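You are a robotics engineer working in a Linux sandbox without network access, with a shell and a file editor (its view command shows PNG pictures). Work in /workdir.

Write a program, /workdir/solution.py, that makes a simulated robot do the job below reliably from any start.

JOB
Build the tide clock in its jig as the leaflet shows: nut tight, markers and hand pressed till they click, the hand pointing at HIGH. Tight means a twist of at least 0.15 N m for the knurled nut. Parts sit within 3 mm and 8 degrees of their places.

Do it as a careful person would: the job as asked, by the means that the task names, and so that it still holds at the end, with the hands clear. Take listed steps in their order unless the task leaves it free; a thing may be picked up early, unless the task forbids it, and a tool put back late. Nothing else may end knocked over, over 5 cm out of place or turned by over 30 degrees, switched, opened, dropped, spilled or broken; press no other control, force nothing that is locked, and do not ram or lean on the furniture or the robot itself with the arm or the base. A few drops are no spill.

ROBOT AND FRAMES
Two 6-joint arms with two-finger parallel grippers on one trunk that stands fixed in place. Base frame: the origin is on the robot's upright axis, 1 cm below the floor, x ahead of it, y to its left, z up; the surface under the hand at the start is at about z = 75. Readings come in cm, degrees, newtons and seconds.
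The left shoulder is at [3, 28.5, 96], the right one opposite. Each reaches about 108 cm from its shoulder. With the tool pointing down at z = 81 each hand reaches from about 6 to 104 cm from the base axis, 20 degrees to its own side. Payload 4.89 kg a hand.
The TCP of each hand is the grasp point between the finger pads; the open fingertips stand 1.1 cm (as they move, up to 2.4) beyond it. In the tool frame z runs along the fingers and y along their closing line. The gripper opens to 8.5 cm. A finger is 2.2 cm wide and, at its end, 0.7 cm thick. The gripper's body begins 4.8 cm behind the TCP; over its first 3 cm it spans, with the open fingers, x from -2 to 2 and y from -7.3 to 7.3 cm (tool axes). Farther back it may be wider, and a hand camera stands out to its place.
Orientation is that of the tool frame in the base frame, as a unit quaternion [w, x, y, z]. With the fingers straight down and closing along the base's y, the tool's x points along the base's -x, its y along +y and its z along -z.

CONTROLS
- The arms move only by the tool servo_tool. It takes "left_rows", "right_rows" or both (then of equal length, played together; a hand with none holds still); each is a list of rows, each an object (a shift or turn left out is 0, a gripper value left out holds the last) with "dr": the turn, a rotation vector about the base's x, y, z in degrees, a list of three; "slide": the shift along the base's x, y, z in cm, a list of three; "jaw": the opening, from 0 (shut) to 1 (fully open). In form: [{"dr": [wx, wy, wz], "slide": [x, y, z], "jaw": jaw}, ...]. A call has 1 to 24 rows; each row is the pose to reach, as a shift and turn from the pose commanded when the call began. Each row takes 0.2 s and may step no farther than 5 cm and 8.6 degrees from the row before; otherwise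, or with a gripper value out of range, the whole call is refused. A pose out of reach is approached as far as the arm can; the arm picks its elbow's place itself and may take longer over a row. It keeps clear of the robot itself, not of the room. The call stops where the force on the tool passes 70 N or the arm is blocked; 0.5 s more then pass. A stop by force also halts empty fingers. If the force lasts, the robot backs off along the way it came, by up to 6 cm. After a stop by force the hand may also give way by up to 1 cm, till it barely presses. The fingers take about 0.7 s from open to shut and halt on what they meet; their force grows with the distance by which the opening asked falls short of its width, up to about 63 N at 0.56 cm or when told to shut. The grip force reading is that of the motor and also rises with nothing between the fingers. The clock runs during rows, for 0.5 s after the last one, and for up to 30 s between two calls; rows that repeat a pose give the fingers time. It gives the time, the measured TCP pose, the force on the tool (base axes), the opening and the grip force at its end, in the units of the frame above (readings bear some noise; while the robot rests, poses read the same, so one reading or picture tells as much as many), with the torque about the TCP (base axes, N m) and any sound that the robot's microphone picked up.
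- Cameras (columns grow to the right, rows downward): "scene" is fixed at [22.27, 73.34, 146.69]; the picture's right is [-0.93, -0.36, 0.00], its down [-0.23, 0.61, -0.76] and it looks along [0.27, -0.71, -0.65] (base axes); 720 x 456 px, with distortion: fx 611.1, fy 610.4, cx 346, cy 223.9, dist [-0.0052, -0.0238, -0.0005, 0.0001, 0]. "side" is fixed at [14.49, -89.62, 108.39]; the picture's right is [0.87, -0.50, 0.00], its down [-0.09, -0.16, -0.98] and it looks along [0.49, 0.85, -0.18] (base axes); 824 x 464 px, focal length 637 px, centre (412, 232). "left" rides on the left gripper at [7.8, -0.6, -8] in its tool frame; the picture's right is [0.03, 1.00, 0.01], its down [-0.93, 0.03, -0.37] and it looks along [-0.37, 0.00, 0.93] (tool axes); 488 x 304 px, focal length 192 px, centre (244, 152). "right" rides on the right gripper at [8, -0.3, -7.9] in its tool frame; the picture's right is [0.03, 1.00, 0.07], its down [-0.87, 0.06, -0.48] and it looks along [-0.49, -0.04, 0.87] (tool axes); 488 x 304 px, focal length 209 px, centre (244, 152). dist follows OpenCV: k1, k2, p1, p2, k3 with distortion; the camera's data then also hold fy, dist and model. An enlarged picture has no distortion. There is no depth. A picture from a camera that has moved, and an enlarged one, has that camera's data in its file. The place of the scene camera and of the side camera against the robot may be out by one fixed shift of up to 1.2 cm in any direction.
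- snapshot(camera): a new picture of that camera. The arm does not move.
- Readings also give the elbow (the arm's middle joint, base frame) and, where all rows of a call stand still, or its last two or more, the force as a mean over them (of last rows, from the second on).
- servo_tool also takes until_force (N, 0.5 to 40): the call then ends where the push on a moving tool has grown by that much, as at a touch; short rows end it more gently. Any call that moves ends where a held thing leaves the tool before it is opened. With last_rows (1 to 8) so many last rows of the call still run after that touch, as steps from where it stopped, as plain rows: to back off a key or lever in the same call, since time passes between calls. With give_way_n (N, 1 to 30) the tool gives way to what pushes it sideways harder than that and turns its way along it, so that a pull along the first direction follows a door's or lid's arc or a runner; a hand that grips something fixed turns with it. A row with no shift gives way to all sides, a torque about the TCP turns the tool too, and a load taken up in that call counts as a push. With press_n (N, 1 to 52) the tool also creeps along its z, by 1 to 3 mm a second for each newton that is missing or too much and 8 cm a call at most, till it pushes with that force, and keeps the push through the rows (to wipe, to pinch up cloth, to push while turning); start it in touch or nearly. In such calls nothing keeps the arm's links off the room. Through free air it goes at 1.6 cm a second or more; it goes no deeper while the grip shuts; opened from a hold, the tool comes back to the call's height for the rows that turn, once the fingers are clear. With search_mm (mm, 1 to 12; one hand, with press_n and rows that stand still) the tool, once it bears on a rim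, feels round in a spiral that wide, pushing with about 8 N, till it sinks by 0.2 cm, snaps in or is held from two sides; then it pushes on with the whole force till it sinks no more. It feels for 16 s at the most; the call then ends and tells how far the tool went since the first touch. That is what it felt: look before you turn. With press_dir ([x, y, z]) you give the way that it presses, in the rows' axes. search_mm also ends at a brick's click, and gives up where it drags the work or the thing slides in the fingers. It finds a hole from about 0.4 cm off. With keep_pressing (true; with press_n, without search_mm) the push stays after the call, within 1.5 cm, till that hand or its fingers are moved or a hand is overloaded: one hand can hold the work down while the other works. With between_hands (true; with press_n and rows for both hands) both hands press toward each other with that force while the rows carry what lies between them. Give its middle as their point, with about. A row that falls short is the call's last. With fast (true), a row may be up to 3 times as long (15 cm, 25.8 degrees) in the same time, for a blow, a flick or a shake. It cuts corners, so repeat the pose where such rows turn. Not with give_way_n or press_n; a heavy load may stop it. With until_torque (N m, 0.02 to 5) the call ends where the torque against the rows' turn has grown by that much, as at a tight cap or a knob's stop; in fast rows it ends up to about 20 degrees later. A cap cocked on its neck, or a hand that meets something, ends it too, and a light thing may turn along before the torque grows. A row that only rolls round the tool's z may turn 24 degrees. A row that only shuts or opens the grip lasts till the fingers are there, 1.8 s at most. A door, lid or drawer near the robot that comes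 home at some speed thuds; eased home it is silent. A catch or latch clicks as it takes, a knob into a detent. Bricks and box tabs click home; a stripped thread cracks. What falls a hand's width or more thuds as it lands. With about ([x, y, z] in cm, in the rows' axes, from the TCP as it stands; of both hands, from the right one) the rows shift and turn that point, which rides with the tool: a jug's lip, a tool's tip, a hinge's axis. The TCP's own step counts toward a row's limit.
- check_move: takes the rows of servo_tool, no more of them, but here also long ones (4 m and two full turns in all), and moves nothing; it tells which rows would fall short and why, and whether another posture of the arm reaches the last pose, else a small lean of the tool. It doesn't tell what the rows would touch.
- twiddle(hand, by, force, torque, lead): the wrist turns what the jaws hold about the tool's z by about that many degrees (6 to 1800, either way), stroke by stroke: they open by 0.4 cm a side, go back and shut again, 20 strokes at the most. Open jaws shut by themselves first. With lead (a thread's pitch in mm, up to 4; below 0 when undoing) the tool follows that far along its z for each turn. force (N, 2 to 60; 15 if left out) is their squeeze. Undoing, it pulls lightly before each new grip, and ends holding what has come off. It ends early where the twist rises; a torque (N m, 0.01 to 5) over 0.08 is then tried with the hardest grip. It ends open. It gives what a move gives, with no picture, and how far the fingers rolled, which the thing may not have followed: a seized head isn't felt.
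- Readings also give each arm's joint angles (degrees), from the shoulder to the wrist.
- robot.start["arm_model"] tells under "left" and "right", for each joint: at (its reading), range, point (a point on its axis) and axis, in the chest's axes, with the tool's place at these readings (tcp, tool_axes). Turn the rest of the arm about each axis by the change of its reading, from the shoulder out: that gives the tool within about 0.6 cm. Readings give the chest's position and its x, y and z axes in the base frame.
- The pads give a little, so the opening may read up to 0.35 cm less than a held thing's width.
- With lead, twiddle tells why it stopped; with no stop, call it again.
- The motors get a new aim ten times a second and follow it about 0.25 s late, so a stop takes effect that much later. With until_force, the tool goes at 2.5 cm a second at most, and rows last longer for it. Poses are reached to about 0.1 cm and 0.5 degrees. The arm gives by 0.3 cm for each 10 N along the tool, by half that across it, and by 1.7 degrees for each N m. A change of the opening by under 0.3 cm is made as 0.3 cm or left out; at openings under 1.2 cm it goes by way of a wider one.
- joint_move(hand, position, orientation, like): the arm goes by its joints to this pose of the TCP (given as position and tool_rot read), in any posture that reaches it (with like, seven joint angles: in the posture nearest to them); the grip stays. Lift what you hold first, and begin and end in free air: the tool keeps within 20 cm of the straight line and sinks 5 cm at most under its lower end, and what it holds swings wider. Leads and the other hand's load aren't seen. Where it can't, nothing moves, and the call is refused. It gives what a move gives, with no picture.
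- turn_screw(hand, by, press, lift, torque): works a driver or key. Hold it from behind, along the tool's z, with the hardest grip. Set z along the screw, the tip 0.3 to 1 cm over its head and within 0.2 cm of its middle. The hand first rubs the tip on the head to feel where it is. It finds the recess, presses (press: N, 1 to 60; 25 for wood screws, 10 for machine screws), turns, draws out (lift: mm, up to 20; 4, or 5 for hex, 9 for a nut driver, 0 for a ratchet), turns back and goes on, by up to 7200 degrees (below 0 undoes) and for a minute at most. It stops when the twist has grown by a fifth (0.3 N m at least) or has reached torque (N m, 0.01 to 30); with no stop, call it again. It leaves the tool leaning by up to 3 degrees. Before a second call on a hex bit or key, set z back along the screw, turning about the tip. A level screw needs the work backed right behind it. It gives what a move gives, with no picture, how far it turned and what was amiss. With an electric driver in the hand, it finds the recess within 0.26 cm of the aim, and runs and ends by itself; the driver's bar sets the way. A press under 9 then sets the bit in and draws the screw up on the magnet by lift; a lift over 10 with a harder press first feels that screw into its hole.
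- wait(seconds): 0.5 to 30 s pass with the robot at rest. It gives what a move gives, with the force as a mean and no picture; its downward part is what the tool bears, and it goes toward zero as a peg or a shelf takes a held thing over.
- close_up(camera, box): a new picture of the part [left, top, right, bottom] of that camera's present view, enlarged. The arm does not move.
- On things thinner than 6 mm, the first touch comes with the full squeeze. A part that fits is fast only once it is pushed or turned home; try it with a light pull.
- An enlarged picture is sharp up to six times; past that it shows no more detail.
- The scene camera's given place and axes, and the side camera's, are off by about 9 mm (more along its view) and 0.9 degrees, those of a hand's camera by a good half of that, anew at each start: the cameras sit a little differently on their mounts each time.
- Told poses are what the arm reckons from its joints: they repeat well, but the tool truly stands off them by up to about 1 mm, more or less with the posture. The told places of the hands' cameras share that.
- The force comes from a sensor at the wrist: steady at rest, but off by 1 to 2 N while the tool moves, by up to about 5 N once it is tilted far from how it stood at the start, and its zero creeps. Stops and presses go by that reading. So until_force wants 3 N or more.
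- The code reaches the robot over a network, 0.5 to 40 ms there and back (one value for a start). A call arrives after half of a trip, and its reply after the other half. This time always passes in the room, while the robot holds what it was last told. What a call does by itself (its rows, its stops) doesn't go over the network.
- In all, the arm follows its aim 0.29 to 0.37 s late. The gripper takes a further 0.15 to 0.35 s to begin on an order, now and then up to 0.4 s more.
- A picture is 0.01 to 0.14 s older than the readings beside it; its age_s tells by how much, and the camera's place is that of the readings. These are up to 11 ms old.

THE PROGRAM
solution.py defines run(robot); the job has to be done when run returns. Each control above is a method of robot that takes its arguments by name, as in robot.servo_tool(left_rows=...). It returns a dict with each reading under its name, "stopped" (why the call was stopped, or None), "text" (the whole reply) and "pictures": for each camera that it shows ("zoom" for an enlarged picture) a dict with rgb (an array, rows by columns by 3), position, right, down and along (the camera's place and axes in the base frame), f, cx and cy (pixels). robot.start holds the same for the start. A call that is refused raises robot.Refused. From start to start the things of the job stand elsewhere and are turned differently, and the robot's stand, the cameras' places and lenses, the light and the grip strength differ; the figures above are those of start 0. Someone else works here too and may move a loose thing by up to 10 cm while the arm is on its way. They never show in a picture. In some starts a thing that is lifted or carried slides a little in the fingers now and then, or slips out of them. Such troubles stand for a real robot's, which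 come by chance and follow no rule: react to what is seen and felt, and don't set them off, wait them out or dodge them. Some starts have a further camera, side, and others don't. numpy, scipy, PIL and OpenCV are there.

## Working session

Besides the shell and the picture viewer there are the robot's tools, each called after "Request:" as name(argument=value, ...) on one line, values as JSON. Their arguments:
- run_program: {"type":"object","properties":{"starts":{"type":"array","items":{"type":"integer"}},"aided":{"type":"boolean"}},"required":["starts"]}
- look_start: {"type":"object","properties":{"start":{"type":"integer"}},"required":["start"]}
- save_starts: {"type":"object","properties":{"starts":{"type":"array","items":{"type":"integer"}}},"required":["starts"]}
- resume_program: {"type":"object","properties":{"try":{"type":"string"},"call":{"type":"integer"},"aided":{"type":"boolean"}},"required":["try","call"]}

Start 0 reads:
time_s: 0.0
left_position: [53.13, 17.82, 107.15]
left_tool_rot: [0.0, 0.0, 1.0, 0.0]
left_force: [0.0, 0.0, 0.0]
left_ft_torque: [0.0, 0.0, 0.0]
left_width: 8.5
left_grasp_force: 0.0
left_joint angles: [12.5, 3.7, 0.0, 96.7, 100.4, 90.0, 12.6]
left_elbow: [8.5, 40.71, 138.39]
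right_position: [66.64, -43.86, 100.6]
right_tool_rot: [0.0, 0.0, 1.0, 0.0]
right_force: [0.0, 0.0, 0.0]
right_ft_torque: [0.0, 0.0, 0.0]
right_width: 8.5
right_grasp_force: 0.1
right_joint angles: [-14.5, 16.2, 0.0, 91.7, 107.9, 90.0, -14.5]
right_elbow: [17.69, -44.29, 136.8]
chest position: [0.0, -0.01, 95.98]
chest axes: [[1.0, 0.0002, 0.0], [-0.0002, 1.0, 0.0], [0.0, 0.0, 1.0]]
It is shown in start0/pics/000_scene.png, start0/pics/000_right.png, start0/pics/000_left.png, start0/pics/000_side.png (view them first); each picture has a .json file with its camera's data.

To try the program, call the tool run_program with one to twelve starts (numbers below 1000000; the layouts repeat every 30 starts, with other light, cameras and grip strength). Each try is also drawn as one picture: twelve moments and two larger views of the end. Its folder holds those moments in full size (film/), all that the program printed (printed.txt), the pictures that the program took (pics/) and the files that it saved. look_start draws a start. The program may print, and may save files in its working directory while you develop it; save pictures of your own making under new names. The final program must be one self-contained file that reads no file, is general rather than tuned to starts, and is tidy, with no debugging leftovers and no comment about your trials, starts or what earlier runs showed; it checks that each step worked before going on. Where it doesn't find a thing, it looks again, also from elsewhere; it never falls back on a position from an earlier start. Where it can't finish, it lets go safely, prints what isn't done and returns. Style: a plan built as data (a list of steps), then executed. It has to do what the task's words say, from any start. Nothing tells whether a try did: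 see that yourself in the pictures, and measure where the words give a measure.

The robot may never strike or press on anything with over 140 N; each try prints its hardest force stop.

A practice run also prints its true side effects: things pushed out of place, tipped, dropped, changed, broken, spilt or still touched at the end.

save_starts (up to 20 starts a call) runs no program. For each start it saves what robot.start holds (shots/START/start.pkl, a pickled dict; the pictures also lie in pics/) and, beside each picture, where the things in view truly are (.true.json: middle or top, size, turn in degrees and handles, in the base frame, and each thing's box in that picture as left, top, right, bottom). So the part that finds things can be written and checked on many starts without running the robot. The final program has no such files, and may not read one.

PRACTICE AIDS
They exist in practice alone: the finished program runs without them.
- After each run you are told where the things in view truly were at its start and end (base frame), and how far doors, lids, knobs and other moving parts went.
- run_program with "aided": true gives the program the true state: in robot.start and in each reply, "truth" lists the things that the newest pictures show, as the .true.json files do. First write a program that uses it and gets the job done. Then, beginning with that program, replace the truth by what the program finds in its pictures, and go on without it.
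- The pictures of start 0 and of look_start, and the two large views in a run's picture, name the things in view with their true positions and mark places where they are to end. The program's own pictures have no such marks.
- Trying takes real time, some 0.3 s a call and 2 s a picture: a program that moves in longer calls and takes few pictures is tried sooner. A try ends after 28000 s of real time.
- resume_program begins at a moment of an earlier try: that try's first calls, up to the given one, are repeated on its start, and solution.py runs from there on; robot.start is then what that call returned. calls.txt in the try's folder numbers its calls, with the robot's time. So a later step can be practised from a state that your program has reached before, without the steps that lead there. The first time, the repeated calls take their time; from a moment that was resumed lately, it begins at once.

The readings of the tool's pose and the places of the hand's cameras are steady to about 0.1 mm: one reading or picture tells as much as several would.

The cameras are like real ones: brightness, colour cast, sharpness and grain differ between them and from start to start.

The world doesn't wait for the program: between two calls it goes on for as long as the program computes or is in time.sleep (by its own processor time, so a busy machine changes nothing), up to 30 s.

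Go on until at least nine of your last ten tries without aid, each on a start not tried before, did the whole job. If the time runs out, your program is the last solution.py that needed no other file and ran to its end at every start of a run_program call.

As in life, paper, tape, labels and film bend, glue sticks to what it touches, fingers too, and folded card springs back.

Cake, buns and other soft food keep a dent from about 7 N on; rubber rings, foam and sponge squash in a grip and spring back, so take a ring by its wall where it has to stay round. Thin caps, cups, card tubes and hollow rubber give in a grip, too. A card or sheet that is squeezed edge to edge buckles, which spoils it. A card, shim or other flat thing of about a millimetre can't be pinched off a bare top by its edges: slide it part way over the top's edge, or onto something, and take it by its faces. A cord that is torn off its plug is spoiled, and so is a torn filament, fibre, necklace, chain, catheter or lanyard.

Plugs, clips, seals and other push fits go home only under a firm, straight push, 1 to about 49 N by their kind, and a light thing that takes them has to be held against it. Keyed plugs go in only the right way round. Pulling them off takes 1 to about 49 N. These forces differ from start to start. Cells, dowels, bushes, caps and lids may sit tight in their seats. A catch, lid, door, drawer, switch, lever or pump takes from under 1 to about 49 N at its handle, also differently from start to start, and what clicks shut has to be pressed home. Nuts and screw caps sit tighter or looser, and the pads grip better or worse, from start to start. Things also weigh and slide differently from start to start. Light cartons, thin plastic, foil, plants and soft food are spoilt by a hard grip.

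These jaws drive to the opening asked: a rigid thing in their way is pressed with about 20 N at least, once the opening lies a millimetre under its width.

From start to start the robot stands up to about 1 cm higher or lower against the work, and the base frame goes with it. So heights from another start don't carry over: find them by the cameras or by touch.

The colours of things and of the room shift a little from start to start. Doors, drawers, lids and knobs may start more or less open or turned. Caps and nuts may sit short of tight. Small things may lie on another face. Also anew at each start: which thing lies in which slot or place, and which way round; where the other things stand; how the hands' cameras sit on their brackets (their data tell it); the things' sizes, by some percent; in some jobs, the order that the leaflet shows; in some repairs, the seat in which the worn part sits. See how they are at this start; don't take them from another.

```bash
cd /workdir && ls -laR . | head -50 && cat start0/pics/*.json && nproc && free -g && python3 -c "import cv2, scipy, numpy; print(cv2.__version__, scipy.__version__, numpy.__version__)"; pip list 2>/dev/null
```

```text
.:
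total 16
drwxr-xr-x  4 agent agent 4096 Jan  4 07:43 .
drwxr-xr-x 22 root  root  4096 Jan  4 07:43 ..
drwxr-xr-x  2 agent agent 4096 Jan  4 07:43 pics
drwxr-xr-x  3 agent agent 4096 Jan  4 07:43 start0

./pics:
total 8
drwxr-xr-x 2 agent agent 4096 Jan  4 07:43 .
drwxr-xr-x 4 agent agent 4096 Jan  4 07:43 ..

./start0:
total 12
drwxr-xr-x 3 agent agent 4096 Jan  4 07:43 .
drwxr-xr-x 4 agent agent 4096 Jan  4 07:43 ..
drwxr-xr-x 2 agent agent 4096 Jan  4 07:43 pics

./start0/pics:
total 1608
drwxr-xr-x 2 agent agent   4096 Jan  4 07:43 .
drwxr-xr-x 3 agent agent   4096 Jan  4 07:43 ..
-rw-r--r-- 1 agent agent    198 Jan  1  1970 000_left.json
-rw-r--r-- 1 agent agent 260235 Jan  1  1970 000_left.png
-rw-r--r-- 1 agent agent    197 Jan  1  1970 000_right.json
-rw-r--r-- 1 agent agent 236233 Jan  1  1970 000_right.png
-rw-r--r-- 1 agent agent    276 Jan  1  1970 000_scene.json
-rw-r--r-- 1 agent agent 488933 Jan  1  1970 000_scene.png
-rw-r--r-- 1 agent agent    192 Jan  1  1970 000_side.json
-rw-r--r-- 1 agent agent 626825 Jan  1  1970 000_side.png
{"position": [45.37, 17.13, 115.35], "right": [-0.0293, 0.9995, -0.0135], "down": [0.9277, 0.0322, 0.3719], "along": [0.3721, -0.0016, -0.9281], "f": 192.3, "cx": 244.0, "cy": 152.0, "age_s": 0.095}{"position": [58.77, -44.2, 108.3], "right": [-0.0319, 0.9973, -0.0661], "down": [0.8726, 0.0601, 0.4847], "along": [0.4874, -0.0422, -0.8722], "f": 208.8, "cx": 244.0, "cy": 152.0, "age_s": 0.097}{"position": [22.27, 73.34, 146.69], "right": [-0.9333, -0.359, 0.0], "down": [-0.2345, 0.6097, -0.7572], "along": [0.2719, -0.7067, -0.6532], "f": 611.1, "cx": 346.0, "cy": 223.9, "fy": 610.4, "dist": [-0.0052, -0.0238, -0.0005, 0.0001, 0], "model": "radial", "age_s": 0.087}{"position": [14.49, -89.62, 108.39], "right": [0.866, -0.5, 0.0],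 "down": [-0.0919, -0.1591, -0.983], "along": [0.4915, 0.8513, -0.1838], "f": 637.4, "cx": 412.0, "cy": 232.0, "age_s": 0.076}2
               total        used        free      shared  buff/cache   available
Mem:               3           0           3           0           0           3
Swap:              0           0           0
4.12.0 1.16.1 2.3.5
```

View /workdir/start0/pics/000_scene.png

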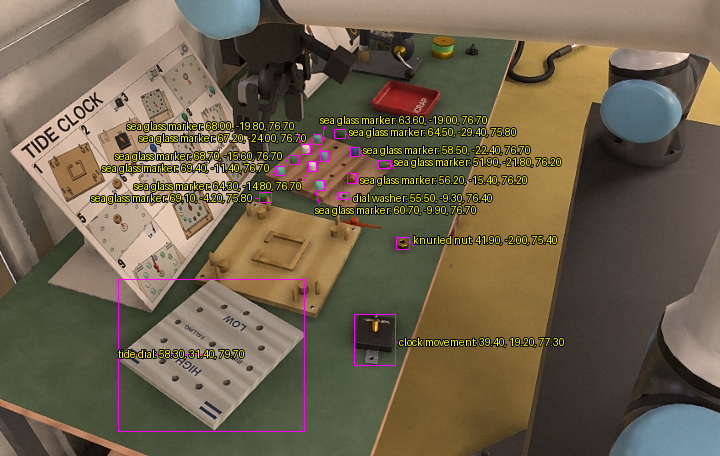

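View /workdir/start0/pics/000_right.png

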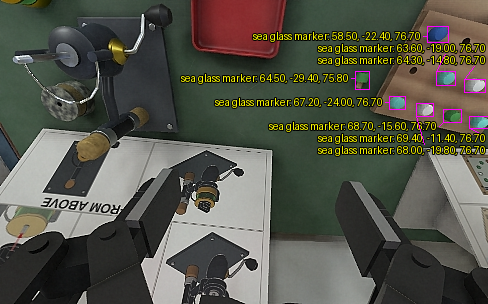

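View /workdir/start0/pics/000_left.png

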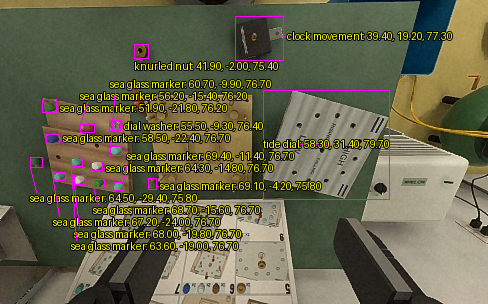

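View /workdir/start0/pics/000_side.png

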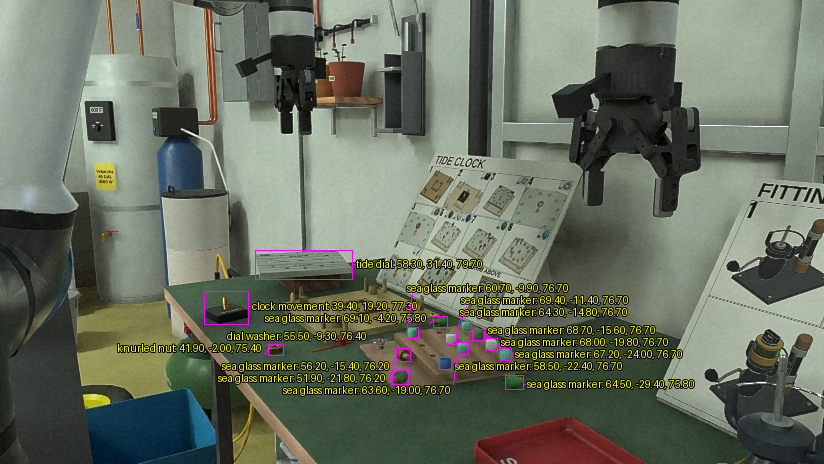

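Request:
save_starts(starts=[0,1,2,3,4,5,6,7,8,9,10,11,12,13,14,15,16,17,18,19])

```text
shots/0: start.pkl, pics/000_scene.true.json, pics/000_right.true.json, pics/000_left.true.json, pics/000_side.true.json
shots/1: start.pkl, pics/000_scene.true.json, pics/000_right.true.json, pics/000_left.true.json, pics/000_side.true.json
shots/2: start.pkl, pics/000_scene.true.json, pics/000_right.true.json, pics/000_left.true.json, pics/000_side.true.json
shots/3: start.pkl, pics/000_scene.true.json, pics/000_right.true.json, pics/000_left.true.json, pics/000_side.true.json
shots/4: start.pkl, pics/000_scene.true.json, pics/000_right.true.json, pics/000_left.true.json, pics/000_side.true.json
shots/5: start.pkl, pics/000_scene.true.json, pics/000_right.true.json, pics/000_left.true.json, pics/000_side.true.json
shots/6: start.pkl, pics/000_scene.true.json, pics/000_right.true.json, pics/000_left.true.json, pics/000_side.true.json
shots/7: start.pkl, pics/000_scene.true.json, pics/000_right.true.json, pics/000_left.true.json, pics/000_side.true.json
shots/8: start.pkl, pics/000_scene.true.json, pics/000_right.true.json, pics/000_left.true.json, pics/000_side.true.json
shots/9: start.pkl, pics/000_scene.true.json, pics/000_right.true.json, pics/000_left.true.json, pics/000_side.true.json
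shots/10: start.pkl, pics/000_scene.true.json, pics/000_right.true.json, pics/000_left.true.json, pics/000_side.true.json
shots/11: start.pkl, pics/000_scene.true.json, pics/000_right.true.json, pics/000_left.true.json, pics/000_side.true.json
shots/12: start.pkl, pics/000_scene.true.json, pics/000_right.true.json, pics/000_left.true.json, pics/000_side.true.json
shots/13: start.pkl, pics/000_scene.true.json, pics/000_right.true.json, pics/000_left.true.json, pics/000_side.true.json
shots/14: start.pkl, pics/000_scene.true.json, pics/000_right.true.json, pics/000_left.true.json, pics/000_side.true.json
shots/15: start.pkl, pics/000_scene.true.json, pics/000_right.true.json, pics/000_left.true.json, pics/000_side.true.json
shots/16: start.pkl, pics/000_scene.true.json, pics/000_right.true.json, pics/000_left.true.json, pics/000_side.true.json
shots/17: start.pkl, pics/000_scene.true.json, pics/000_right.true.json, pics/000_left.true.json, pics/000_side.true.json
shots/18: start.pkl, pics/000_scene.true.json, pics/000_right.true.json, pics/000_left.true.json, pics/000_side.true.json
shots/19: start.pkl, pics/000_scene.true.json, pics/000_right.true.json, pics/000_left.true.json, pics/000_side.true.json
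```

```bash
cd /workdir && ls -R shots | head -40; cat shots/0/pics/*scene*.true.json; python3 -c "
import pickle
d=pickle.load(open('shots/0/start.pkl','rb'))
for k,v in d.items():
    if k!='pictures': print(k,':',v)
for k,v in d['pictures'].items(): print(k,{a:(b if a!='rgb' else b.shape) for a,b in v.items()})
"
```

```text
shots:
0
1
10
11
12
13
14
15
16
17
18
19
2
3
4
5
6
7
8
9

shots/0:
pics
start.pkl

shots/0/pics:
000_left.json
000_left.png
000_left.true.json
000_right.json
000_right.png
000_right.true.json
000_scene.json
000_scene.png
000_scene.true.json
000_side.json
000_side.png
000_side.true.json

{"time_s": 0.0, "things": [{"name": "clock movement", "centre": [39.4, 19.2, 77.3], "size": [5.4, 7.7, 4.7], "yaw": 13.0, "tilt": 0, "foot_top_z": [75.0, 79.7], "box": [354, 314, 395, 365]}, {"name": "tide dial", "centre": [58.3, 31.4, 79.7], "size": [17.4, 17.4, 1.2], "yaw": -14.0, "tilt": 0, "foot_top_z": [79.2, 80.3], "box": [118, 279, 304, 431]}, {"name": "dial washer", "centre": [55.5, -9.3, 76.4], "size": [2.0, 2.0, 0.2], "yaw": -176.0, "tilt": 0, "foot_top_z": [76.3, 76.5], "box": [338, 192, 349, 199]}, {"name": "sea glass marker", "centre": [58.5, -22.4, 76.7], "size": [1.6, 1.6, 2.3], "yaw": -84.0, "tilt": 0, "foot_top_z": [75.6, 77.8], "box": [350, 147, 359, 156]}, {"name": "sea glass marker", "centre": [51.9, -21.8, 76.2], "size": [1.6, 1.6, 2.3], "yaw": 117.0, "tilt": 90, "foot_top_z": [75.4, 77.0], "box": [378, 160, 390, 168]}, {"name": "sea glass marker", "centre": [64.5, -29.4, 75.8], "size": [1.6, 1.6, 2.3], "yaw": -3.0, "tilt": 90, "foot_top_z": [75.0, 76.6], "box": [334, 129, 345, 138]}, {"name": "sea glass marker", "centre": [64.3, -14.8, 76.7], "size": [1.6, 1.6, 2.3], "yaw": -51.0, "tilt": 0, "foot_top_z": [75.6, 77.8], "box": [308, 161, 316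, 171]}, {"name": "sea glass marker", "centre": [68.7, -15.6, 76.7], "size": [1.6, 1.6, 2.3], "yaw": -166.0, "tilt": 0, "foot_top_z": [75.6, 77.8], "box": [289, 155, 298, 164]}, {"name": "sea glass marker", "centre": [69.1, -4.2, 75.8], "size": [1.6, 1.6, 2.3], "yaw": 69.0, "tilt": 90, "foot_top_z": [75.0, 76.6], "box": [259, 192, 271, 202]}, {"name": "sea glass marker", "centre": [56.2, -15.4, 76.2], "size": [1.6, 1.6, 2.3], "yaw": 2.0, "tilt": 90, "foot_top_z": [75.4, 77.0], "box": [347, 173, 356, 183]}, {"name": "sea glass marker", "centre": [67.2, -24.0, 76.7], "size": [1.6, 1.6, 2.3], "yaw": -150.0, "tilt": 0, "foot_top_z": [75.6, 77.8], "box": [313, 134, 321, 144]}, {"name": "sea glass marker", "centre": [69.4, -11.4, 76.7], "size": [1.6, 1.6, 2.3], "yaw": 20.0, "tilt": 0, "foot_top_z": [75.6, 77.8], "box": [276, 166, 285, 175]}, {"name": "sea glass marker", "centre": [68.0, -19.8, 76.7], "size": [1.6, 1.6, 2.3], "yaw": -25.0, "tilt": 0, "foot_top_z": [75.6, 77.8], "box": [301, 144, 310, 154]}, {"name": "sea glass marker", "centre": [60.7, -9.9, 76.7], "size": [1.6, 1.6, 2.3], "yaw": -138.0, "tilt": 0, "foot_top_z": [75.6, 77.8], "box": [315, 180, 324, 190]}, {"name": "sea glass marker", "centre": [63.6, -19.0, 76.7], "size": [1.6, 1.6, 2.3], "yaw": 121.0, "tilt": 0, "foot_top_z": [75.6, 77.8], "box": [320, 151, 328, 161]}, {"name": "knurled nut", "centre": [41.9, -2.0, 75.4], "size": [2.1, 2.1, 0.9], "yaw": 170.0, "tilt": 0, "foot_top_z": [75.0, 75.8], "box": [396, 237, 409, 249]}]}stopped : None
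text : time_s: 0.0
left_position: [53.13, 17.82, 107.15]
left_tool_rot: [0.0, 0.0, 1.0, 0.0]
left_force: [0.0, 0.0, 0.0]
left_ft_torque: [0.0, 0.0, 0.0]
left_width: 8.5
left_grasp_force: 0.0
left_joint angles: [12.5, 3.7, 0.0, 96.7, 100.4, 90.0, 12.6]
left_elbow: [8.5, 40.71, 138.39]
right_position: [66.64, -43.86, 100.6]
right_tool_rot: [0.0, 0.0, 1.0, 0.0]
right_force: [0.0, 0.0, 0.0]
right_ft_torque: [0.0, 0.0, 0.0]
right_width: 8.5
right_grasp_force: 0.1
right_joint angles: [-14.5, 16.2, 0.0, 91.7, 107.9, 90.0, -14.5]
right_elbow: [17.69, -44.29, 136.8]
chest position: [0.0, -0.01, 95.98]
chest axes: [[1.0, 0.0002, 0.0], [-0.0002, 1.0, 0.0], [0.0, 0.0, 1.0]]
time_s : 0.0
left_position : [53.13, 17.82, 107.15]
left_tool_rot : [0.0, 0.0, 1.0, 0.0]
left_force : [0.0, 0.0, 0.0]
left_ft_torque : [0.0, 0.0, 0.0]
left_width : 8.5
left_grasp_force : 0.0
left_joint angles : [12.5, 3.7, 0.0, 96.7, 100.4, 90.0, 12.6]
left_elbow : [8.5, 40.71, 138.39]
right_position : [66.64, -43.86, 100.6]
right_tool_rot : [0.0, 0.0, 1.0, 0.0]
right_force : [0.0, 0.0, 0.0]
right_ft_torque : [0.0, 0.0, 0.0]
right_width : 8.5
right_grasp_force : 0.1
right_joint angles : [-14.5, 16.2, 0.0, 91.7, 107.9, 90.0, -14.5]
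right_elbow : [17.69, -44.29, 136.8]
chest position : [0.0, -0.01, 95.98]
chest axes : [[1.0, 0.0002, 0.0], [-0.0002, 1.0, 0.0], [0.0, 0.0, 1.0]]
arm_model : {'left': {'at': [12.52, 3.66, 0.0, 96.74, 100.39, 89.97, 12.56], 'range': [[-170.0, 170.0], [-95.0, 112.0], [0.0, 0.0], [2.0, 164.0], [-66.0, 273.0], [-170.0, 170.0], [-175.0, 175.0]], 'point': [[6.0, 42.0, 0.0], [3.01, 28.53, 0.0], [3.01, 28.53, 0.0], [8.49, 40.73, 42.41], [46.13, 32.37, 35.34], [43.38, 19.97, 35.34], [53.14, 17.8, 25.34]], 'axis': [[0.0, 0.0, -1.0], [0.2169, 0.9762, 0.0], [0.0, 0.0, 0.0], [0.2169, 0.9762, 0.0], [-0.2169, -0.9762, 0.0], [0.9762, -0.2169, 0.0], [0.0001, 0.0005, 1.0]], 'slides': [False, False, False, False, False, False, False], 'tcp': [53.14, 17.79, 11.14], 'tool_axes': [[-1.0, -0.0006, 0.0001], [-0.0006, 1.0, -0.0005], [-0.0001, -0.0005, -1.0]]}, 'right': {'at': [-14.53, 16.2, 0.0, 91.65, 107.89, 89.99, -14.54], 'range': [[-170.0, 170.0], [-95.0, 112.0], [0.0, 0.0], [2.0, 164.0], [-66.0, 273.0], [-170.0, 170.0], [-175.0, 175.0]], 'point': [[6.0, -42.0, 0.0], [9.46, -28.64, 0.0], [9.46, -28.64, 0.0], [17.65, -44.3, 40.81], [53.77, -53.66, 28.79], [56.96, -41.36, 28.79], [66.65, -43.87, 18.8]], 'axis': [[0.0, 0.0, 1.0], [0.2509, 0.968, 0.0], [0.0, 0.0, 0.0], [0.2509, 0.968, 0.0], [-0.2509, -0.968, 0.0], [-0.968, 0.2509, -0.0006], [0.0007, 0.0, -1.0]], 'slides': [False, False, False, False, False, False, False], 'tcp': [66.66, -43.87, 4.59], 'tool_axes': [[-1.0, -0.0003, -0.0007], [-0.0003, 1.0, 0.0], [0.0007, 0.0, -1.0]]}}
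scene {'position': array([ 22.27,  73.34, 146.69]), 'right': array([-0.9333, -0.359 ,  0.    ]), 'down': array([-0.2345,  0.6097, -0.7572]), 'along': array([ 0.2719, -0.7067, -0.6532]), 'f': 611.1, 'cx': 346.0, 'cy': 223.9, 'fy': 610.4, 'dist': array([-0.0052, -0.0238, -0.0005,  0.0001,  0.    ]), 'model': 'radial', 'age_s': 0.087, 'rgb': (456, 720, 3)}
right {'position': array([ 58.77, -44.2 , 108.3 ]), 'right': array([-0.0319,  0.9973, -0.0661]), 'down': array([0.8726, 0.0601, 0.4847]), 'along': array([ 0.4874, -0.0422, -0.8722]), 'f': 208.8, 'cx': 244.0, 'cy': 152.0, 'age_s': 0.097, 'rgb': (304, 488, 3)}
left {'position': array([ 45.37,  17.13, 115.35]), 'right': array([-0.0293,  0.9995, -0.0135]), 'down': array([0.9277, 0.0322, 0.3719]), 'along': array([ 0.3721, -0.0016, -0.9281]), 'f': 192.3, 'cx': 244.0, 'cy': 152.0, 'age_s': 0.095, 'rgb': (304, 488, 3)}
side {'position': array([ 14.49, -89.62, 108.39]), 'right': array([ 0.866, -0.5  ,  0.   ]), 'down': array([-0.0919, -0.1591, -0.983 ]), 'along': array([ 0.4915,  0.8513, -0.1838]), 'f': 637.4, 'cx': 412.0, 'cy': 232.0, 'age_s': 0.076, 'rgb': (464, 824, 3)}
```

Request:
save_starts(starts=[20,21,22,23,24,25,26,27,28,29,30,31,32,33,34,35,36,37,38,39])

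```text
shots/20: start.pkl, pics/000_scene.true.json, pics/000_right.true.json, pics/000_left.true.json, pics/000_side.true.json
shots/21: start.pkl, pics/000_scene.true.json, pics/000_right.true.json, pics/000_left.true.json, pics/000_side.true.json
shots/22: start.pkl, pics/000_scene.true.json, pics/000_right.true.json, pics/000_left.true.json, pics/000_side.true.json
shots/23: start.pkl, pics/000_scene.true.json, pics/000_right.true.json, pics/000_left.true.json, pics/000_side.true.json
shots/24: start.pkl, pics/000_scene.true.json, pics/000_right.true.json, pics/000_left.true.json, pics/000_side.true.json
shots/25: start.pkl, pics/000_scene.true.json, pics/000_right.true.json, pics/000_left.true.json, pics/000_side.true.json
shots/26: start.pkl, pics/000_scene.true.json, pics/000_right.true.json, pics/000_left.true.json, pics/000_side.true.json
shots/27: start.pkl, pics/000_scene.true.json, pics/000_right.true.json, pics/000_left.true.json, pics/000_side.true.json
shots/28: start.pkl, pics/000_scene.true.json, pics/000_right.true.json, pics/000_left.true.json, pics/000_side.true.json
shots/29: start.pkl, pics/000_scene.true.json, pics/000_right.true.json, pics/000_left.true.json, pics/000_side.true.json
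shots/30: start.pkl, pics/000_scene.true.json, pics/000_right.true.json, pics/000_left.true.json, pics/000_side.true.json
shots/31: start.pkl, pics/000_scene.true.json, pics/000_right.true.json, pics/000_left.true.json, pics/000_side.true.json
shots/32: start.pkl, pics/000_scene.true.json, pics/000_right.true.json, pics/000_left.true.json, pics/000_side.true.json
shots/33: start.pkl, pics/000_scene.true.json, pics/000_right.true.json, pics/000_left.true.json, pics/000_side.true.json
shots/34: start.pkl, pics/000_scene.true.json, pics/000_right.true.json, pics/000_left.true.json, pics/000_side.true.json
shots/35: start.pkl, pics/000_scene.true.json, pics/000_right.true.json, pics/000_left.true.json, pics/000_side.true.json
shots/36: start.pkl, pics/000_scene.true.json, pics/000_right.true.json, pics/000_left.true.json, pics/000_side.true.json
shots/37: start.pkl, pics/000_scene.true.json, pics/000_right.true.json, pics/000_left.true.json, pics/000_side.true.json
shots/38: start.pkl, pics/000_scene.true.json, pics/000_right.true.json, pics/000_left.true.json, pics/000_side.true.json
shots/39: start.pkl, pics/000_scene.true.json, pics/000_right.true.json, pics/000_left.true.json, pics/000_side.true.json
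```

```bash
cd /workdir && mkdir -p dev v && cat > dev/mont.py <<'E'
import pickle,sys,numpy as np,cv2
from PIL import Image
def load(s): return pickle.load(open(f'/workdir/shots/{s}/start.pkl','rb'))
def mont(ims,cols,path,size=None):
    if size is None: size=(max(i.shape[1] for i in ims),max(i.shape[0] for i in ims))
    rows=(len(ims)+cols-1)//cols
    M=np.zeros((rows*size[1],cols*size[0],3),np.uint8)
    for k,i in enumerate(ims):
        if i.ndim==2: i=np.dstack([i]*3)
        s=min(size[0]/i.shape[1],size[1]/i.shape[0])
        if s!=1: i=cv2.resize(i,(int(i.shape[1]*s),int(i.shape[0]*s)),interpolation=cv2.INTER_AREA if s<1 else cv2.INTER_CUBIC)
        r,c=divmod(k,cols)
        M[r*size[1]:r*size[1]+i.shape[0],c*size[0]:c*size[0]+i.shape[1]]=i
    Image.fromarray(M).save(path)
if __name__=='__main__':
  for b in range(5):
    ims=[]
    for s in range(b*6,b*6+6):
        d=load(s); im=d['pictures']['scene']['rgb'].copy()
        cv2.putText(im,str(s),(5,30),0,1,(255,255,0),2); ims.append(im)
    mont(ims,2,f'/workdir/v/scene{b}.png')
  for s in range(40):
    d=load(s)
    print(s,d['left_position'],d['right_position'],[(k,v['rgb'].shape[:2],v['f']) for k,v in d['pictures'].items()],d['pictures']['scene']['position'],d['chest position'])
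E
python3 dev/mont.py
```

```text
0 [53.13, 17.82, 107.15] [66.64, -43.86, 100.6] [('scene', (456, 720), 611.1), ('right', (304, 488), 208.8), ('left', (304, 488), 192.3), ('side', (464, 824), 637.4)] [ 22.27  73.34 146.69] [0.0, -0.01, 95.98]
1 [47.28, 3.46, 110.96] [48.27, -41.18, 104.0] [('scene', (456, 720), 599.1), ('right', (304, 488), 186.0), ('left', (304, 488), 197.1), ('side', (464, 824), 637.4)] [ 34.12  61.6  152.95] [0.01, 0.0, 95.99]
2 [57.51, 28.69, 99.55] [51.79, -21.39, 104.47] [('scene', (456, 720), 611.1), ('right', (304, 488), 227.0), ('left', (304, 488), 202.4), ('side', (464, 824), 637.4)] [  3.04 -34.69 163.84] [0.0, -0.02, 96.01]
3 [63.24, 15.1, 104.73] [54.79, -38.5, 102.42] [('scene', (456, 720), 548.5), ('right', (304, 488), 184.8), ('left', (304, 488), 228.1), ('side', (464, 824), 612.4)] [ 25.37  71.74 139.21] [0.01, 0.01, 96.0]
4 [55.93, -2.74, 104.34] [55.28, -44.15, 99.83] [('scene', (456, 720), 593.2), ('right', (304, 488), 205.8), ('left', (304, 488), 214.4), ('side', (464, 824), 637.4)] [ 24.68  60.01 136.4 ] [0.01, -0.0, 95.99]
5 [47.41, 0.66, 110.25] [45.5, -58.13, 108.73] [('scene', (456, 720), 623.4), ('right', (304, 488), 182.5), ('left', (304, 488), 199.3), ('side', (464, 824), 634.7)] [  2.52 -88.7  138.26] [-0.01, -0.02, 96.0]
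6 [47.2, 4.41, 110.47] [57.01, -42.01, 100.74] [('scene', (456, 720), 571.9), ('right', (304, 488), 220.8), ('left', (304, 488), 185.4), ('side', (464, 824), 589.9)] [ 20.89  60.85 147.06] [0.01, 0.01, 96.02]
7 [63.74, 27.73, 105.24] [61.12, -26.68, 108.15] [('scene', (456, 720), 599.1), ('right', (304, 488), 218.2), ('left', (304, 488), 228.9), ('side', (464, 824), 637.4)] [ 27.03  71.45 148.64] [-0.01, -0.01, 96.02]
8 [56.04, -0.65, 103.83] [45.55, -44.26, 103.83] [('scene', (456, 720), 614.7), ('right', (304, 488), 203.6), ('left', (304, 488), 182.8), ('side', (464, 824), 637.4)] [ -2.19 -67.98 134.55] [0.01, -0.0, 95.98]
9 [61.24, 11.58, 103.2] [46.56, -44.79, 99.52] [('scene', (456, 720), 605.1), ('right', (304, 488), 195.1), ('left', (304, 488), 185.1), ('side', (464, 824), 637.4)] [ 73.05 -80.62 188.08] [0.0, 0.01, 96.01]
10 [53.88, 15.64, 106.02] [68.7, -41.01, 107.52] [('scene', (456, 720), 568.4), ('right', (304, 488), 202.7), ('left', (304, 488), 190.1), ('side', (464, 824), 637.4)] [ 28.29 -47.93 166.32] [0.0, 0.0, 95.99]
11 [55.81, 27.52, 110.92] [59.34, -33.12, 110.16] [('scene', (456, 720), 582.1), ('right', (304, 488), 194.5), ('left', (304, 488), 200.8), ('side', (464, 824), 548.0)] [ 27.62 -47.99 161.71] [0.01, 0.01, 96.0]
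12 [54.48, 13.34, 104.95] [55.29, -45.07, 106.41] [('scene', (456, 720), 567.3), ('right', (304, 488), 227.2), ('left', (304, 488), 186.2), ('side', (464, 824), 628.7)] [  2.89 -71.17 141.29] [-0.0, 0.01, 96.01]
13 [56.06, 1.97, 101.88] [57.5, -46.19, 109.87] [('scene', (456, 720), 539.8), ('right', (304, 488), 209.6), ('left', (304, 488), 212.1), ('side', (464, 824), 637.4)] [ 16.91  74.22 144.05] [-0.01, -0.01, 96.0]
14 [54.04, 15.04, 106.72] [64.68, -41.08, 107.45] [('scene', (456, 720), 623.4), ('right', (304, 488), 214.5), ('left', (304, 488), 214.6), ('side', (464, 824), 637.4)] [ -1.39  59.08 139.84] [-0.01, 0.01, 96.0]
15 [55.76, -5.42, 107.55] [43.92, -42.53, 99.2] [('scene', (456, 720), 410.7), ('right', (304, 488), 192.6), ('left', (304, 488), 223.8), ('side', (464, 824), 637.4)] [ 75.14 -44.65 160.47] [-0.01, 0.0, 96.0]
16 [63.06, 25.51, 102.17] [70.52, -37.08, 102.98] [('scene', (456, 720), 617.2), ('right', (304, 488), 216.6), ('left', (304, 488), 187.0), ('side', (464, 824), 637.4)] [ 33.61 -52.21 164.64] [0.0, -0.01, 96.02]
17 [58.11, 24.94, 102.57] [58.24, -21.66, 106.17] [('scene', (456, 720), 509.7), ('right', (304, 488), 220.6), ('left', (304, 488), 191.6), ('side', (464, 824), 637.4)] [ 78.23 -53.15 150.05] [0.0, -0.01, 96.0]
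18 [62.83, 26.24, 100.47] [68.21, -21.35, 100.19] [('scene', (456, 720), 617.2), ('right', (304, 488), 181.3), ('left', (304, 488), 212.3), ('side', (464, 824), 637.4)] [  8.05  73.69 137.5 ] [0.01, 0.0, 96.02]
19 [55.4, 8.69, 108.4] [65.42, -46.36, 106.61] [('scene', (456, 720), 582.1), ('right', (304, 488), 192.2), ('left', (304, 488), 193.7), ('side', (464, 824), 637.4)] [ 42.18  64.   152.04] [0.03, -0.01, 96.0]
20 [55.04, 10.6, 100.46] [59.61, -46.16, 103.93] [('scene', (456, 720), 441.6), ('right', (304, 488), 207.6), ('left', (304, 488), 194.6), ('side', (464, 824), 637.4)] [ 91.38  21.03 164.7 ] [0.01, 0.01, 96.0]
21 [55.45, 8.16, 104.67] [44.15, -47.68, 103.64] [('scene', (456, 720), 623.4), ('right', (304, 488), 225.1), ('left', (304, 488), 212.3), ('side', (464, 824), 637.4)] [  4.24  66.12 139.9 ] [0.01, 0.01, 96.0]
22 [46.48, -9.37, 103.43] [46.8, -52.29, 107.35] [('scene', (456, 720), 617.2), ('right', (304, 488), 218.7), ('left', (304, 488), 223.1), ('side', (464, 824), 607.2)] [ 17.48  58.77 149.09] [-0.01, -0.02, 96.0]
23 [54.03, 14.97, 108.91] [68.33, -29.23, 103.44] [('scene', (456, 720), 623.4), ('right', (304, 488), 203.6), ('left', (304, 488), 195.5), ('side', (464, 824), 637.4)] [-14.14  63.23 152.75] [0.02, -0.02, 96.0]
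24 [54.52, 13.08, 110.15] [64.13, -28.26, 104.79] [('scene', (456, 720), 617.2), ('right', (304, 488), 228.4), ('left', (304, 488), 191.1), ('side', (464, 824), 637.4)] [  5.81  60.31 146.67] [0.01, -0.01, 96.01]
25 [65.69, 23.4, 100.86] [65.25, -26.41, 102.78] [('scene', (456, 720), 583.1), ('right', (304, 488), 187.9), ('left', (304, 488), 185.7), ('side', (464, 824), 637.4)] [ 15.65 -19.68 176.75] [-0.01, -0.0, 96.0]
26 [55.48, 8.05, 107.87] [55.0, -31.69, 107.07] [('scene', (456, 720), 595.7), ('right', (304, 488), 202.7), ('left', (304, 488), 225.7), ('side', (464, 824), 637.4)] [ 15.24  60.74 142.87] [-0.01, 0.0, 96.01]
27 [53.1, 18.08, 107.61] [62.7, -30.93, 106.34] [('scene', (456, 720), 478.0), ('right', (304, 488), 213.6), ('left', (304, 488), 210.9), ('side', (464, 824), 637.4)] [ 82.93 -47.3  163.34] [0.0, -0.0, 96.01]
28 [65.16, 20.57, 106.52] [55.63, -24.91, 99.55] [('scene', (456, 720), 544.5), ('right', (304, 488), 218.5), ('left', (304, 488), 196.8), ('side', (464, 824), 637.4)] [ 15.34  71.25 144.02] [0.0, 0.01, 96.01]
29 [55.33, 21.98, 106.96] [59.49, -27.45, 105.6] [('scene', (456, 720), 617.2), ('right', (304, 488), 207.8), ('left', (304, 488), 201.4), ('side', (464, 824), 637.4)] [ 15.27 -37.9  158.27] [0.0, -0.0, 95.99]
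30 [57.06, 17.04, 104.54] [59.01, -36.97, 105.1] [('scene', (456, 720), 611.1), ('right', (304, 488), 186.2), ('left', (304, 488), 201.1), ('side', (464, 824), 637.4)] [  9.42 -39.72 166.92] [-0.0, 0.02, 96.02]
31 [56.07, 1.26, 102.83] [52.09, -41.68, 105.91] [('scene', (456, 720), 419.2), ('right', (304, 488), 189.0), ('left', (304, 488), 212.9), ('side', (464, 824), 637.4)] [ 84.18 -54.14 160.13] [0.02, 0.02, 96.0]
32 [51.1, 23.07, 109.22] [56.42, -27.71, 103.94] [('scene', (456, 720), 605.1), ('right', (304, 488), 211.5), ('left', (304, 488), 194.8), ('side', (464, 824), 637.4)] [ 12.52 -42.22 164.52] [-0.01, 0.01, 96.01]
33 [62.6, 13.58, 103.18] [65.96, -41.65, 103.52] [('scene', (456, 720), 629.7), ('right', (304, 488), 187.7), ('left', (304, 488), 196.2), ('side', (464, 824), 558.8)] [ 11.32  64.73 140.02] [-0.0, -0.0, 96.01]
34 [47.4, 0.71, 109.85] [56.55, -57.18, 102.74] [('scene', (456, 720), 558.4), ('right', (304, 488), 181.7), ('left', (304, 488), 192.3), ('side', (464, 824), 637.4)] [ 92.63 -80.28 143.87] [-0.0, -0.01, 96.0]
35 [56.03, -1.53, 101.95] [40.22, -48.49, 109.82] [('scene', (456, 720), 451.4), ('right', (304, 488), 186.9), ('left', (304, 488), 181.4), ('side', (464, 824), 637.4)] [ 57.92 -67.73 157.08] [-0.01, 0.02, 96.01]
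36 [56.01, 2.32, 101.86] [57.3, -49.92, 100.64] [('scene', (456, 720), 556.1), ('right', (304, 488), 209.2), ('left', (304, 488), 188.8), ('side', (464, 824), 637.4)] [ 78.44 -73.26 194.69] [0.01, -0.0, 96.0]
37 [57.26, 22.79, 104.14] [60.91, -27.94, 108.79] [('scene', (456, 720), 605.1), ('right', (304, 488), 202.9), ('left', (304, 488), 224.5), ('side', (464, 824), 637.4)] [ 24.93 -63.09 143.59] [-0.01, 0.0, 96.01]
38 [56.02, 1.58, 101.48] [47.08, -52.03, 106.6] [('scene', (456, 720), 593.2), ('right', (304, 488), 212.8), ('left', (304, 488), 212.8), ('side', (464, 824), 637.4)] [ 11.6   27.66 160.47] [-0.0, 0.0, 96.02]
39 [55.38, 8.48, 98.35] [44.75, -41.86, 101.5] [('scene', (456, 720), 611.1), ('right', (304, 488), 182.7), ('left', (304, 488), 199.7), ('side', (464, 824), 637.4)] [-40.85 -78.   150.63] [-0.03, 0.0, 95.99]
```

View /workdir/v/scene0.png

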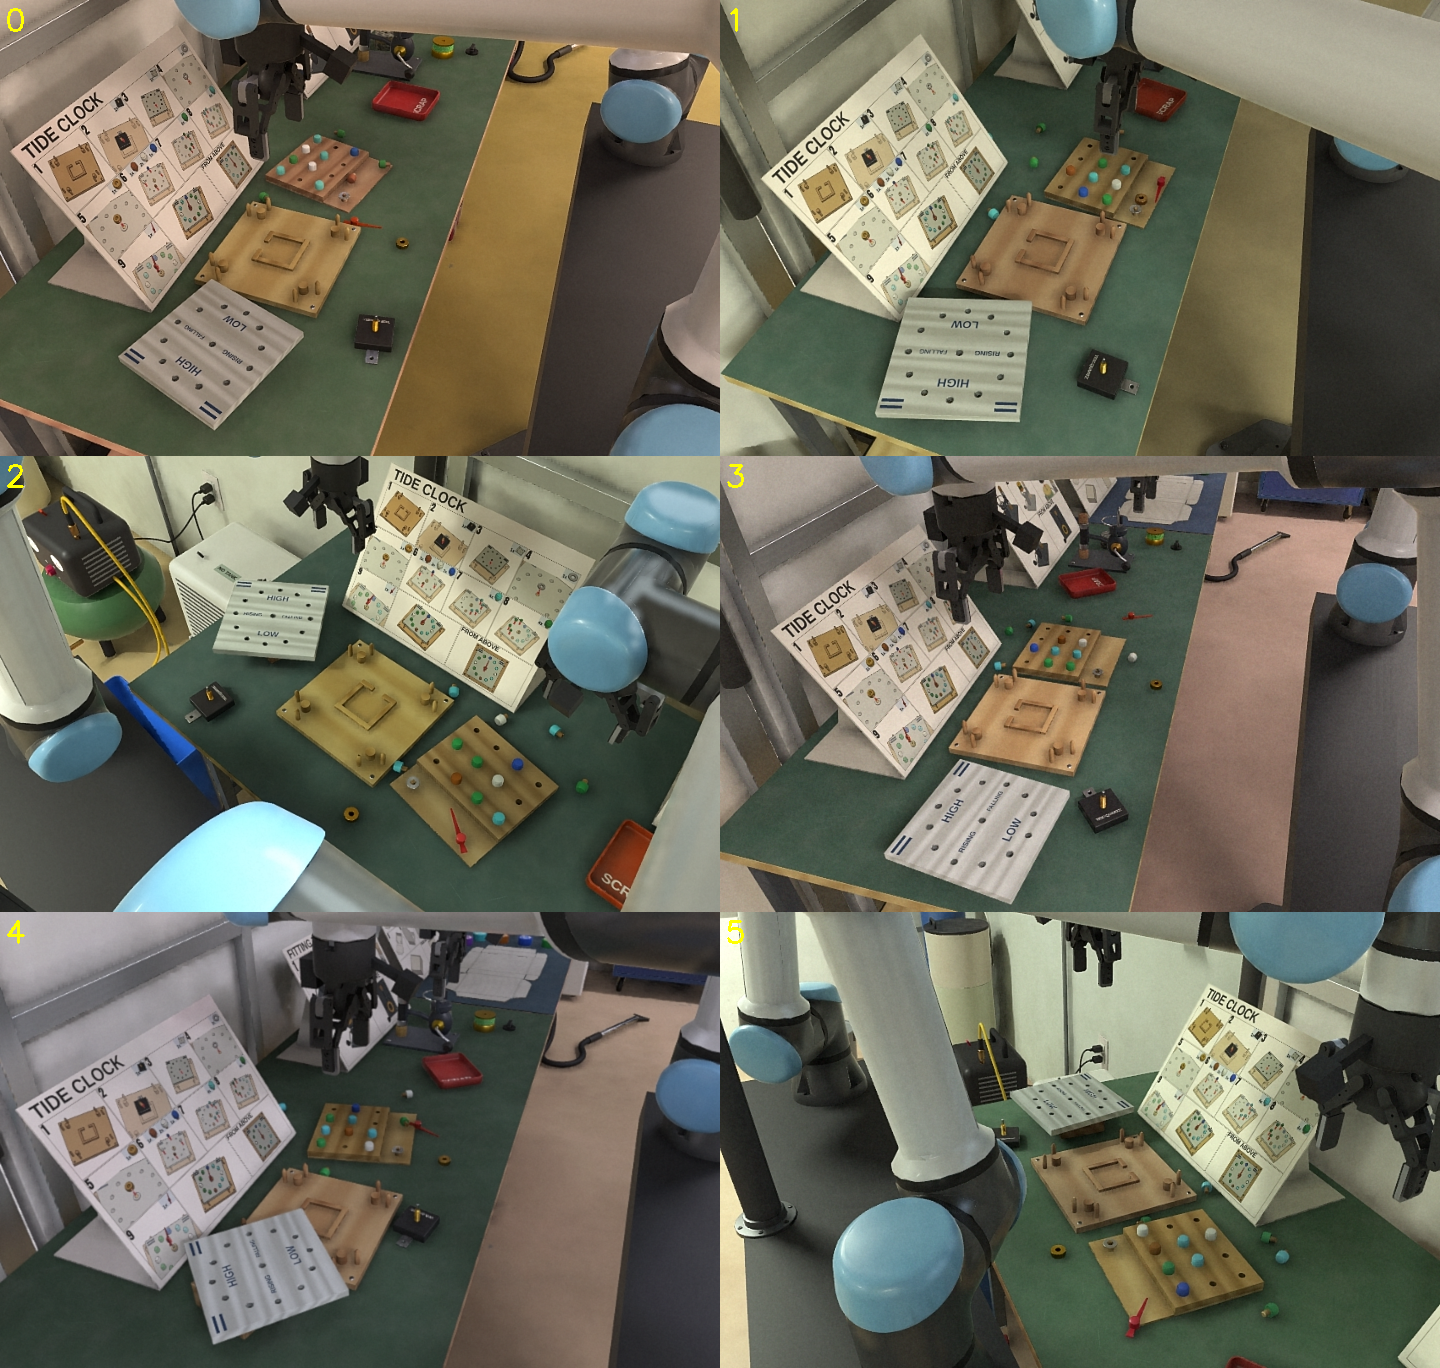

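View /workdir/v/scene1.png

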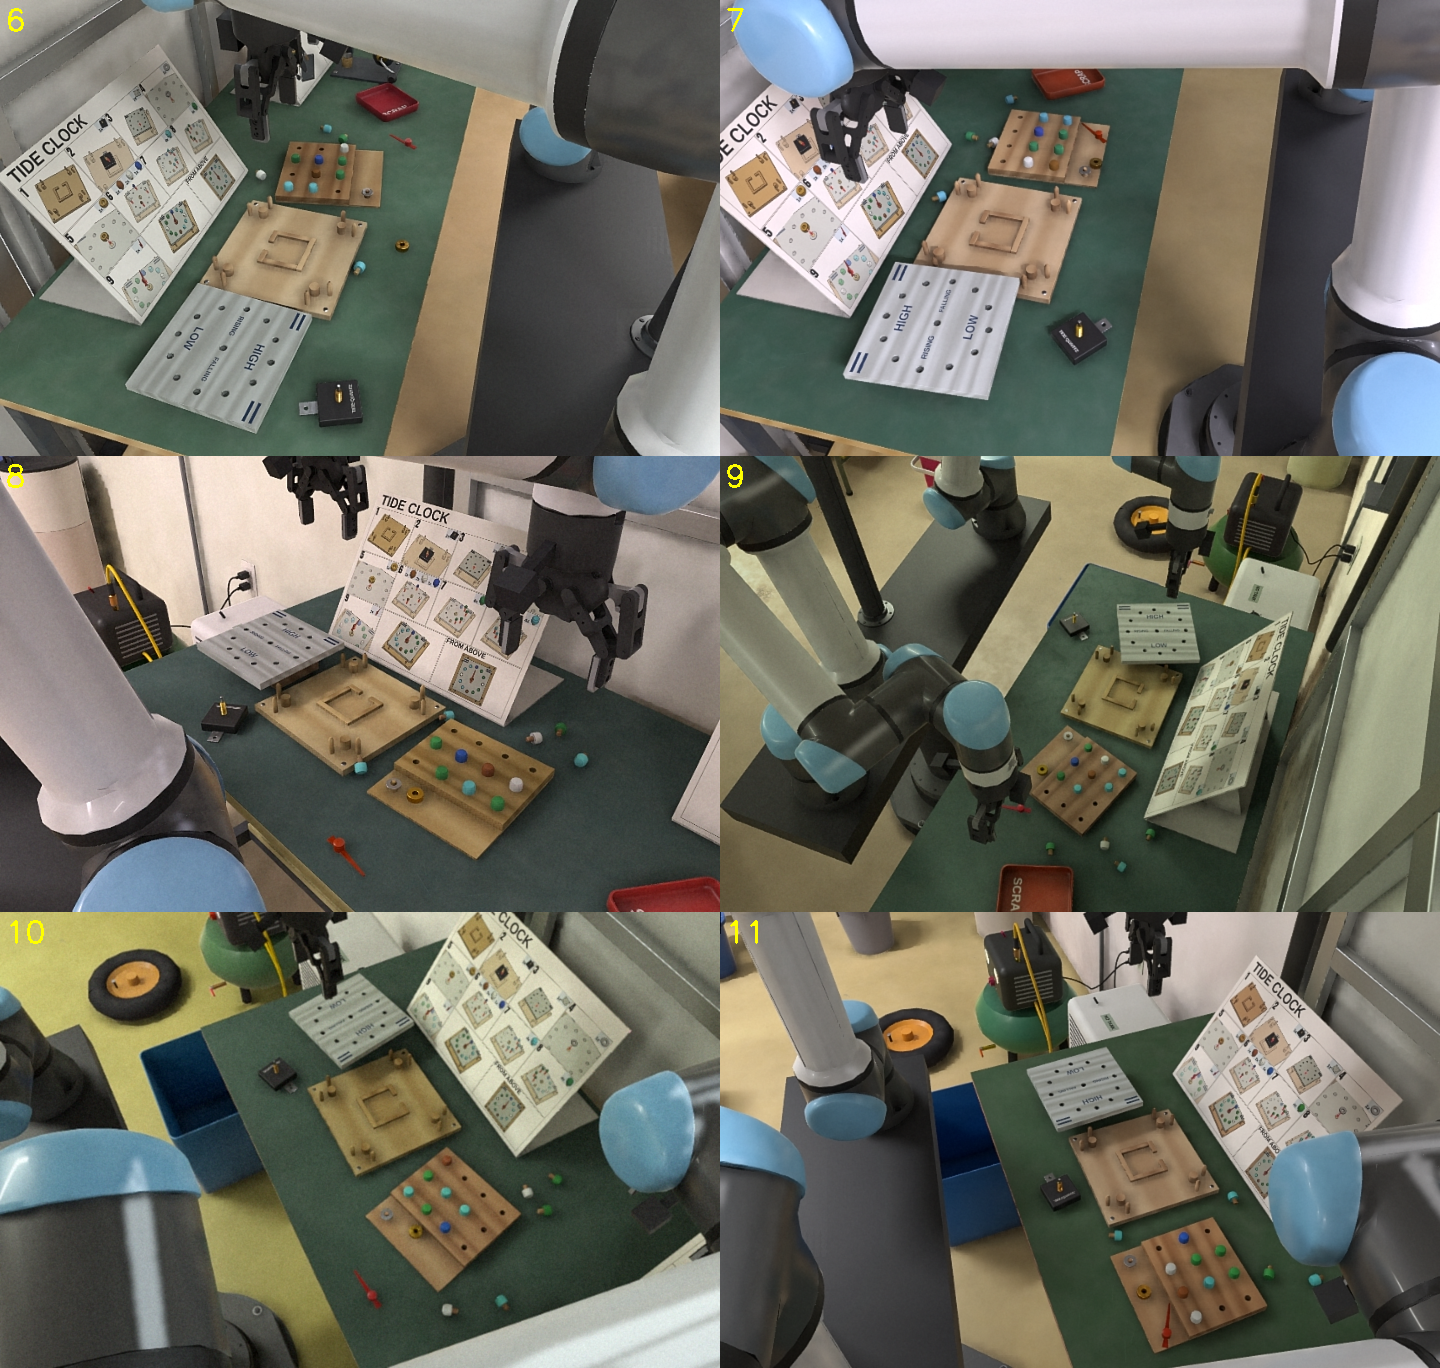

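```bash
cd /workdir && cat > solution.py <<'E'
import numpy as np
from scipy.spatial.transform import Rotation as Rot
def q2R(q): return Rot.from_quat([q[1],q[2],q[3],q[0]])
def move(robot,st,side,p,R):
    p0=np.array(st[side+'_position']);R0=q2R(st[side+'_tool_rot'])
    d=np.array(p)-p0; w=(R*R0.inv()).as_rotvec(degrees=True)
    n=int(max(2,np.ceil(np.linalg.norm(d)/4),np.ceil(np.linalg.norm(w)/8)))
    rows=[dict(slide=(d*k/n).tolist(),dr=(w*k/n).tolist()) for k in range(1,n+1)]
    return robot.servo_tool(**{side+'_rows':rows+[rows[-1]]})
def run(robot):
    st=robot.start
    print(st.keys()); print(st.get('truth'))
    D=q2R([0,0,1,0])
    st=move(robot,st,'left',[60,8,100],Rot.from_euler('y',-25,degrees=True)*D)
    print(st['text'], st.keys(), st['pictures'].keys())
    r=robot.snapshot(camera='left'); print(r['text'],r.keys())
    for y in range(0,240,60):
        for x in range(100,380,90):
            r=robot.close_up(camera='left',box=[x,y,x+110,y+70])
    print(r['text'],{k:(v if k!='rgb' else v.shape) for k,v in r['pictures']['zoom'].items()})
    r=robot.close_up(camera='side',box=[380,140,590,320])
    r=robot.close_up(camera='scene',box=[0,30,290,320])
    print(r['text'],{k:(v if k!='rgb' else v.shape) for k,v in r['pictures']['zoom'].items()})
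E
```

```text
(no output)
```

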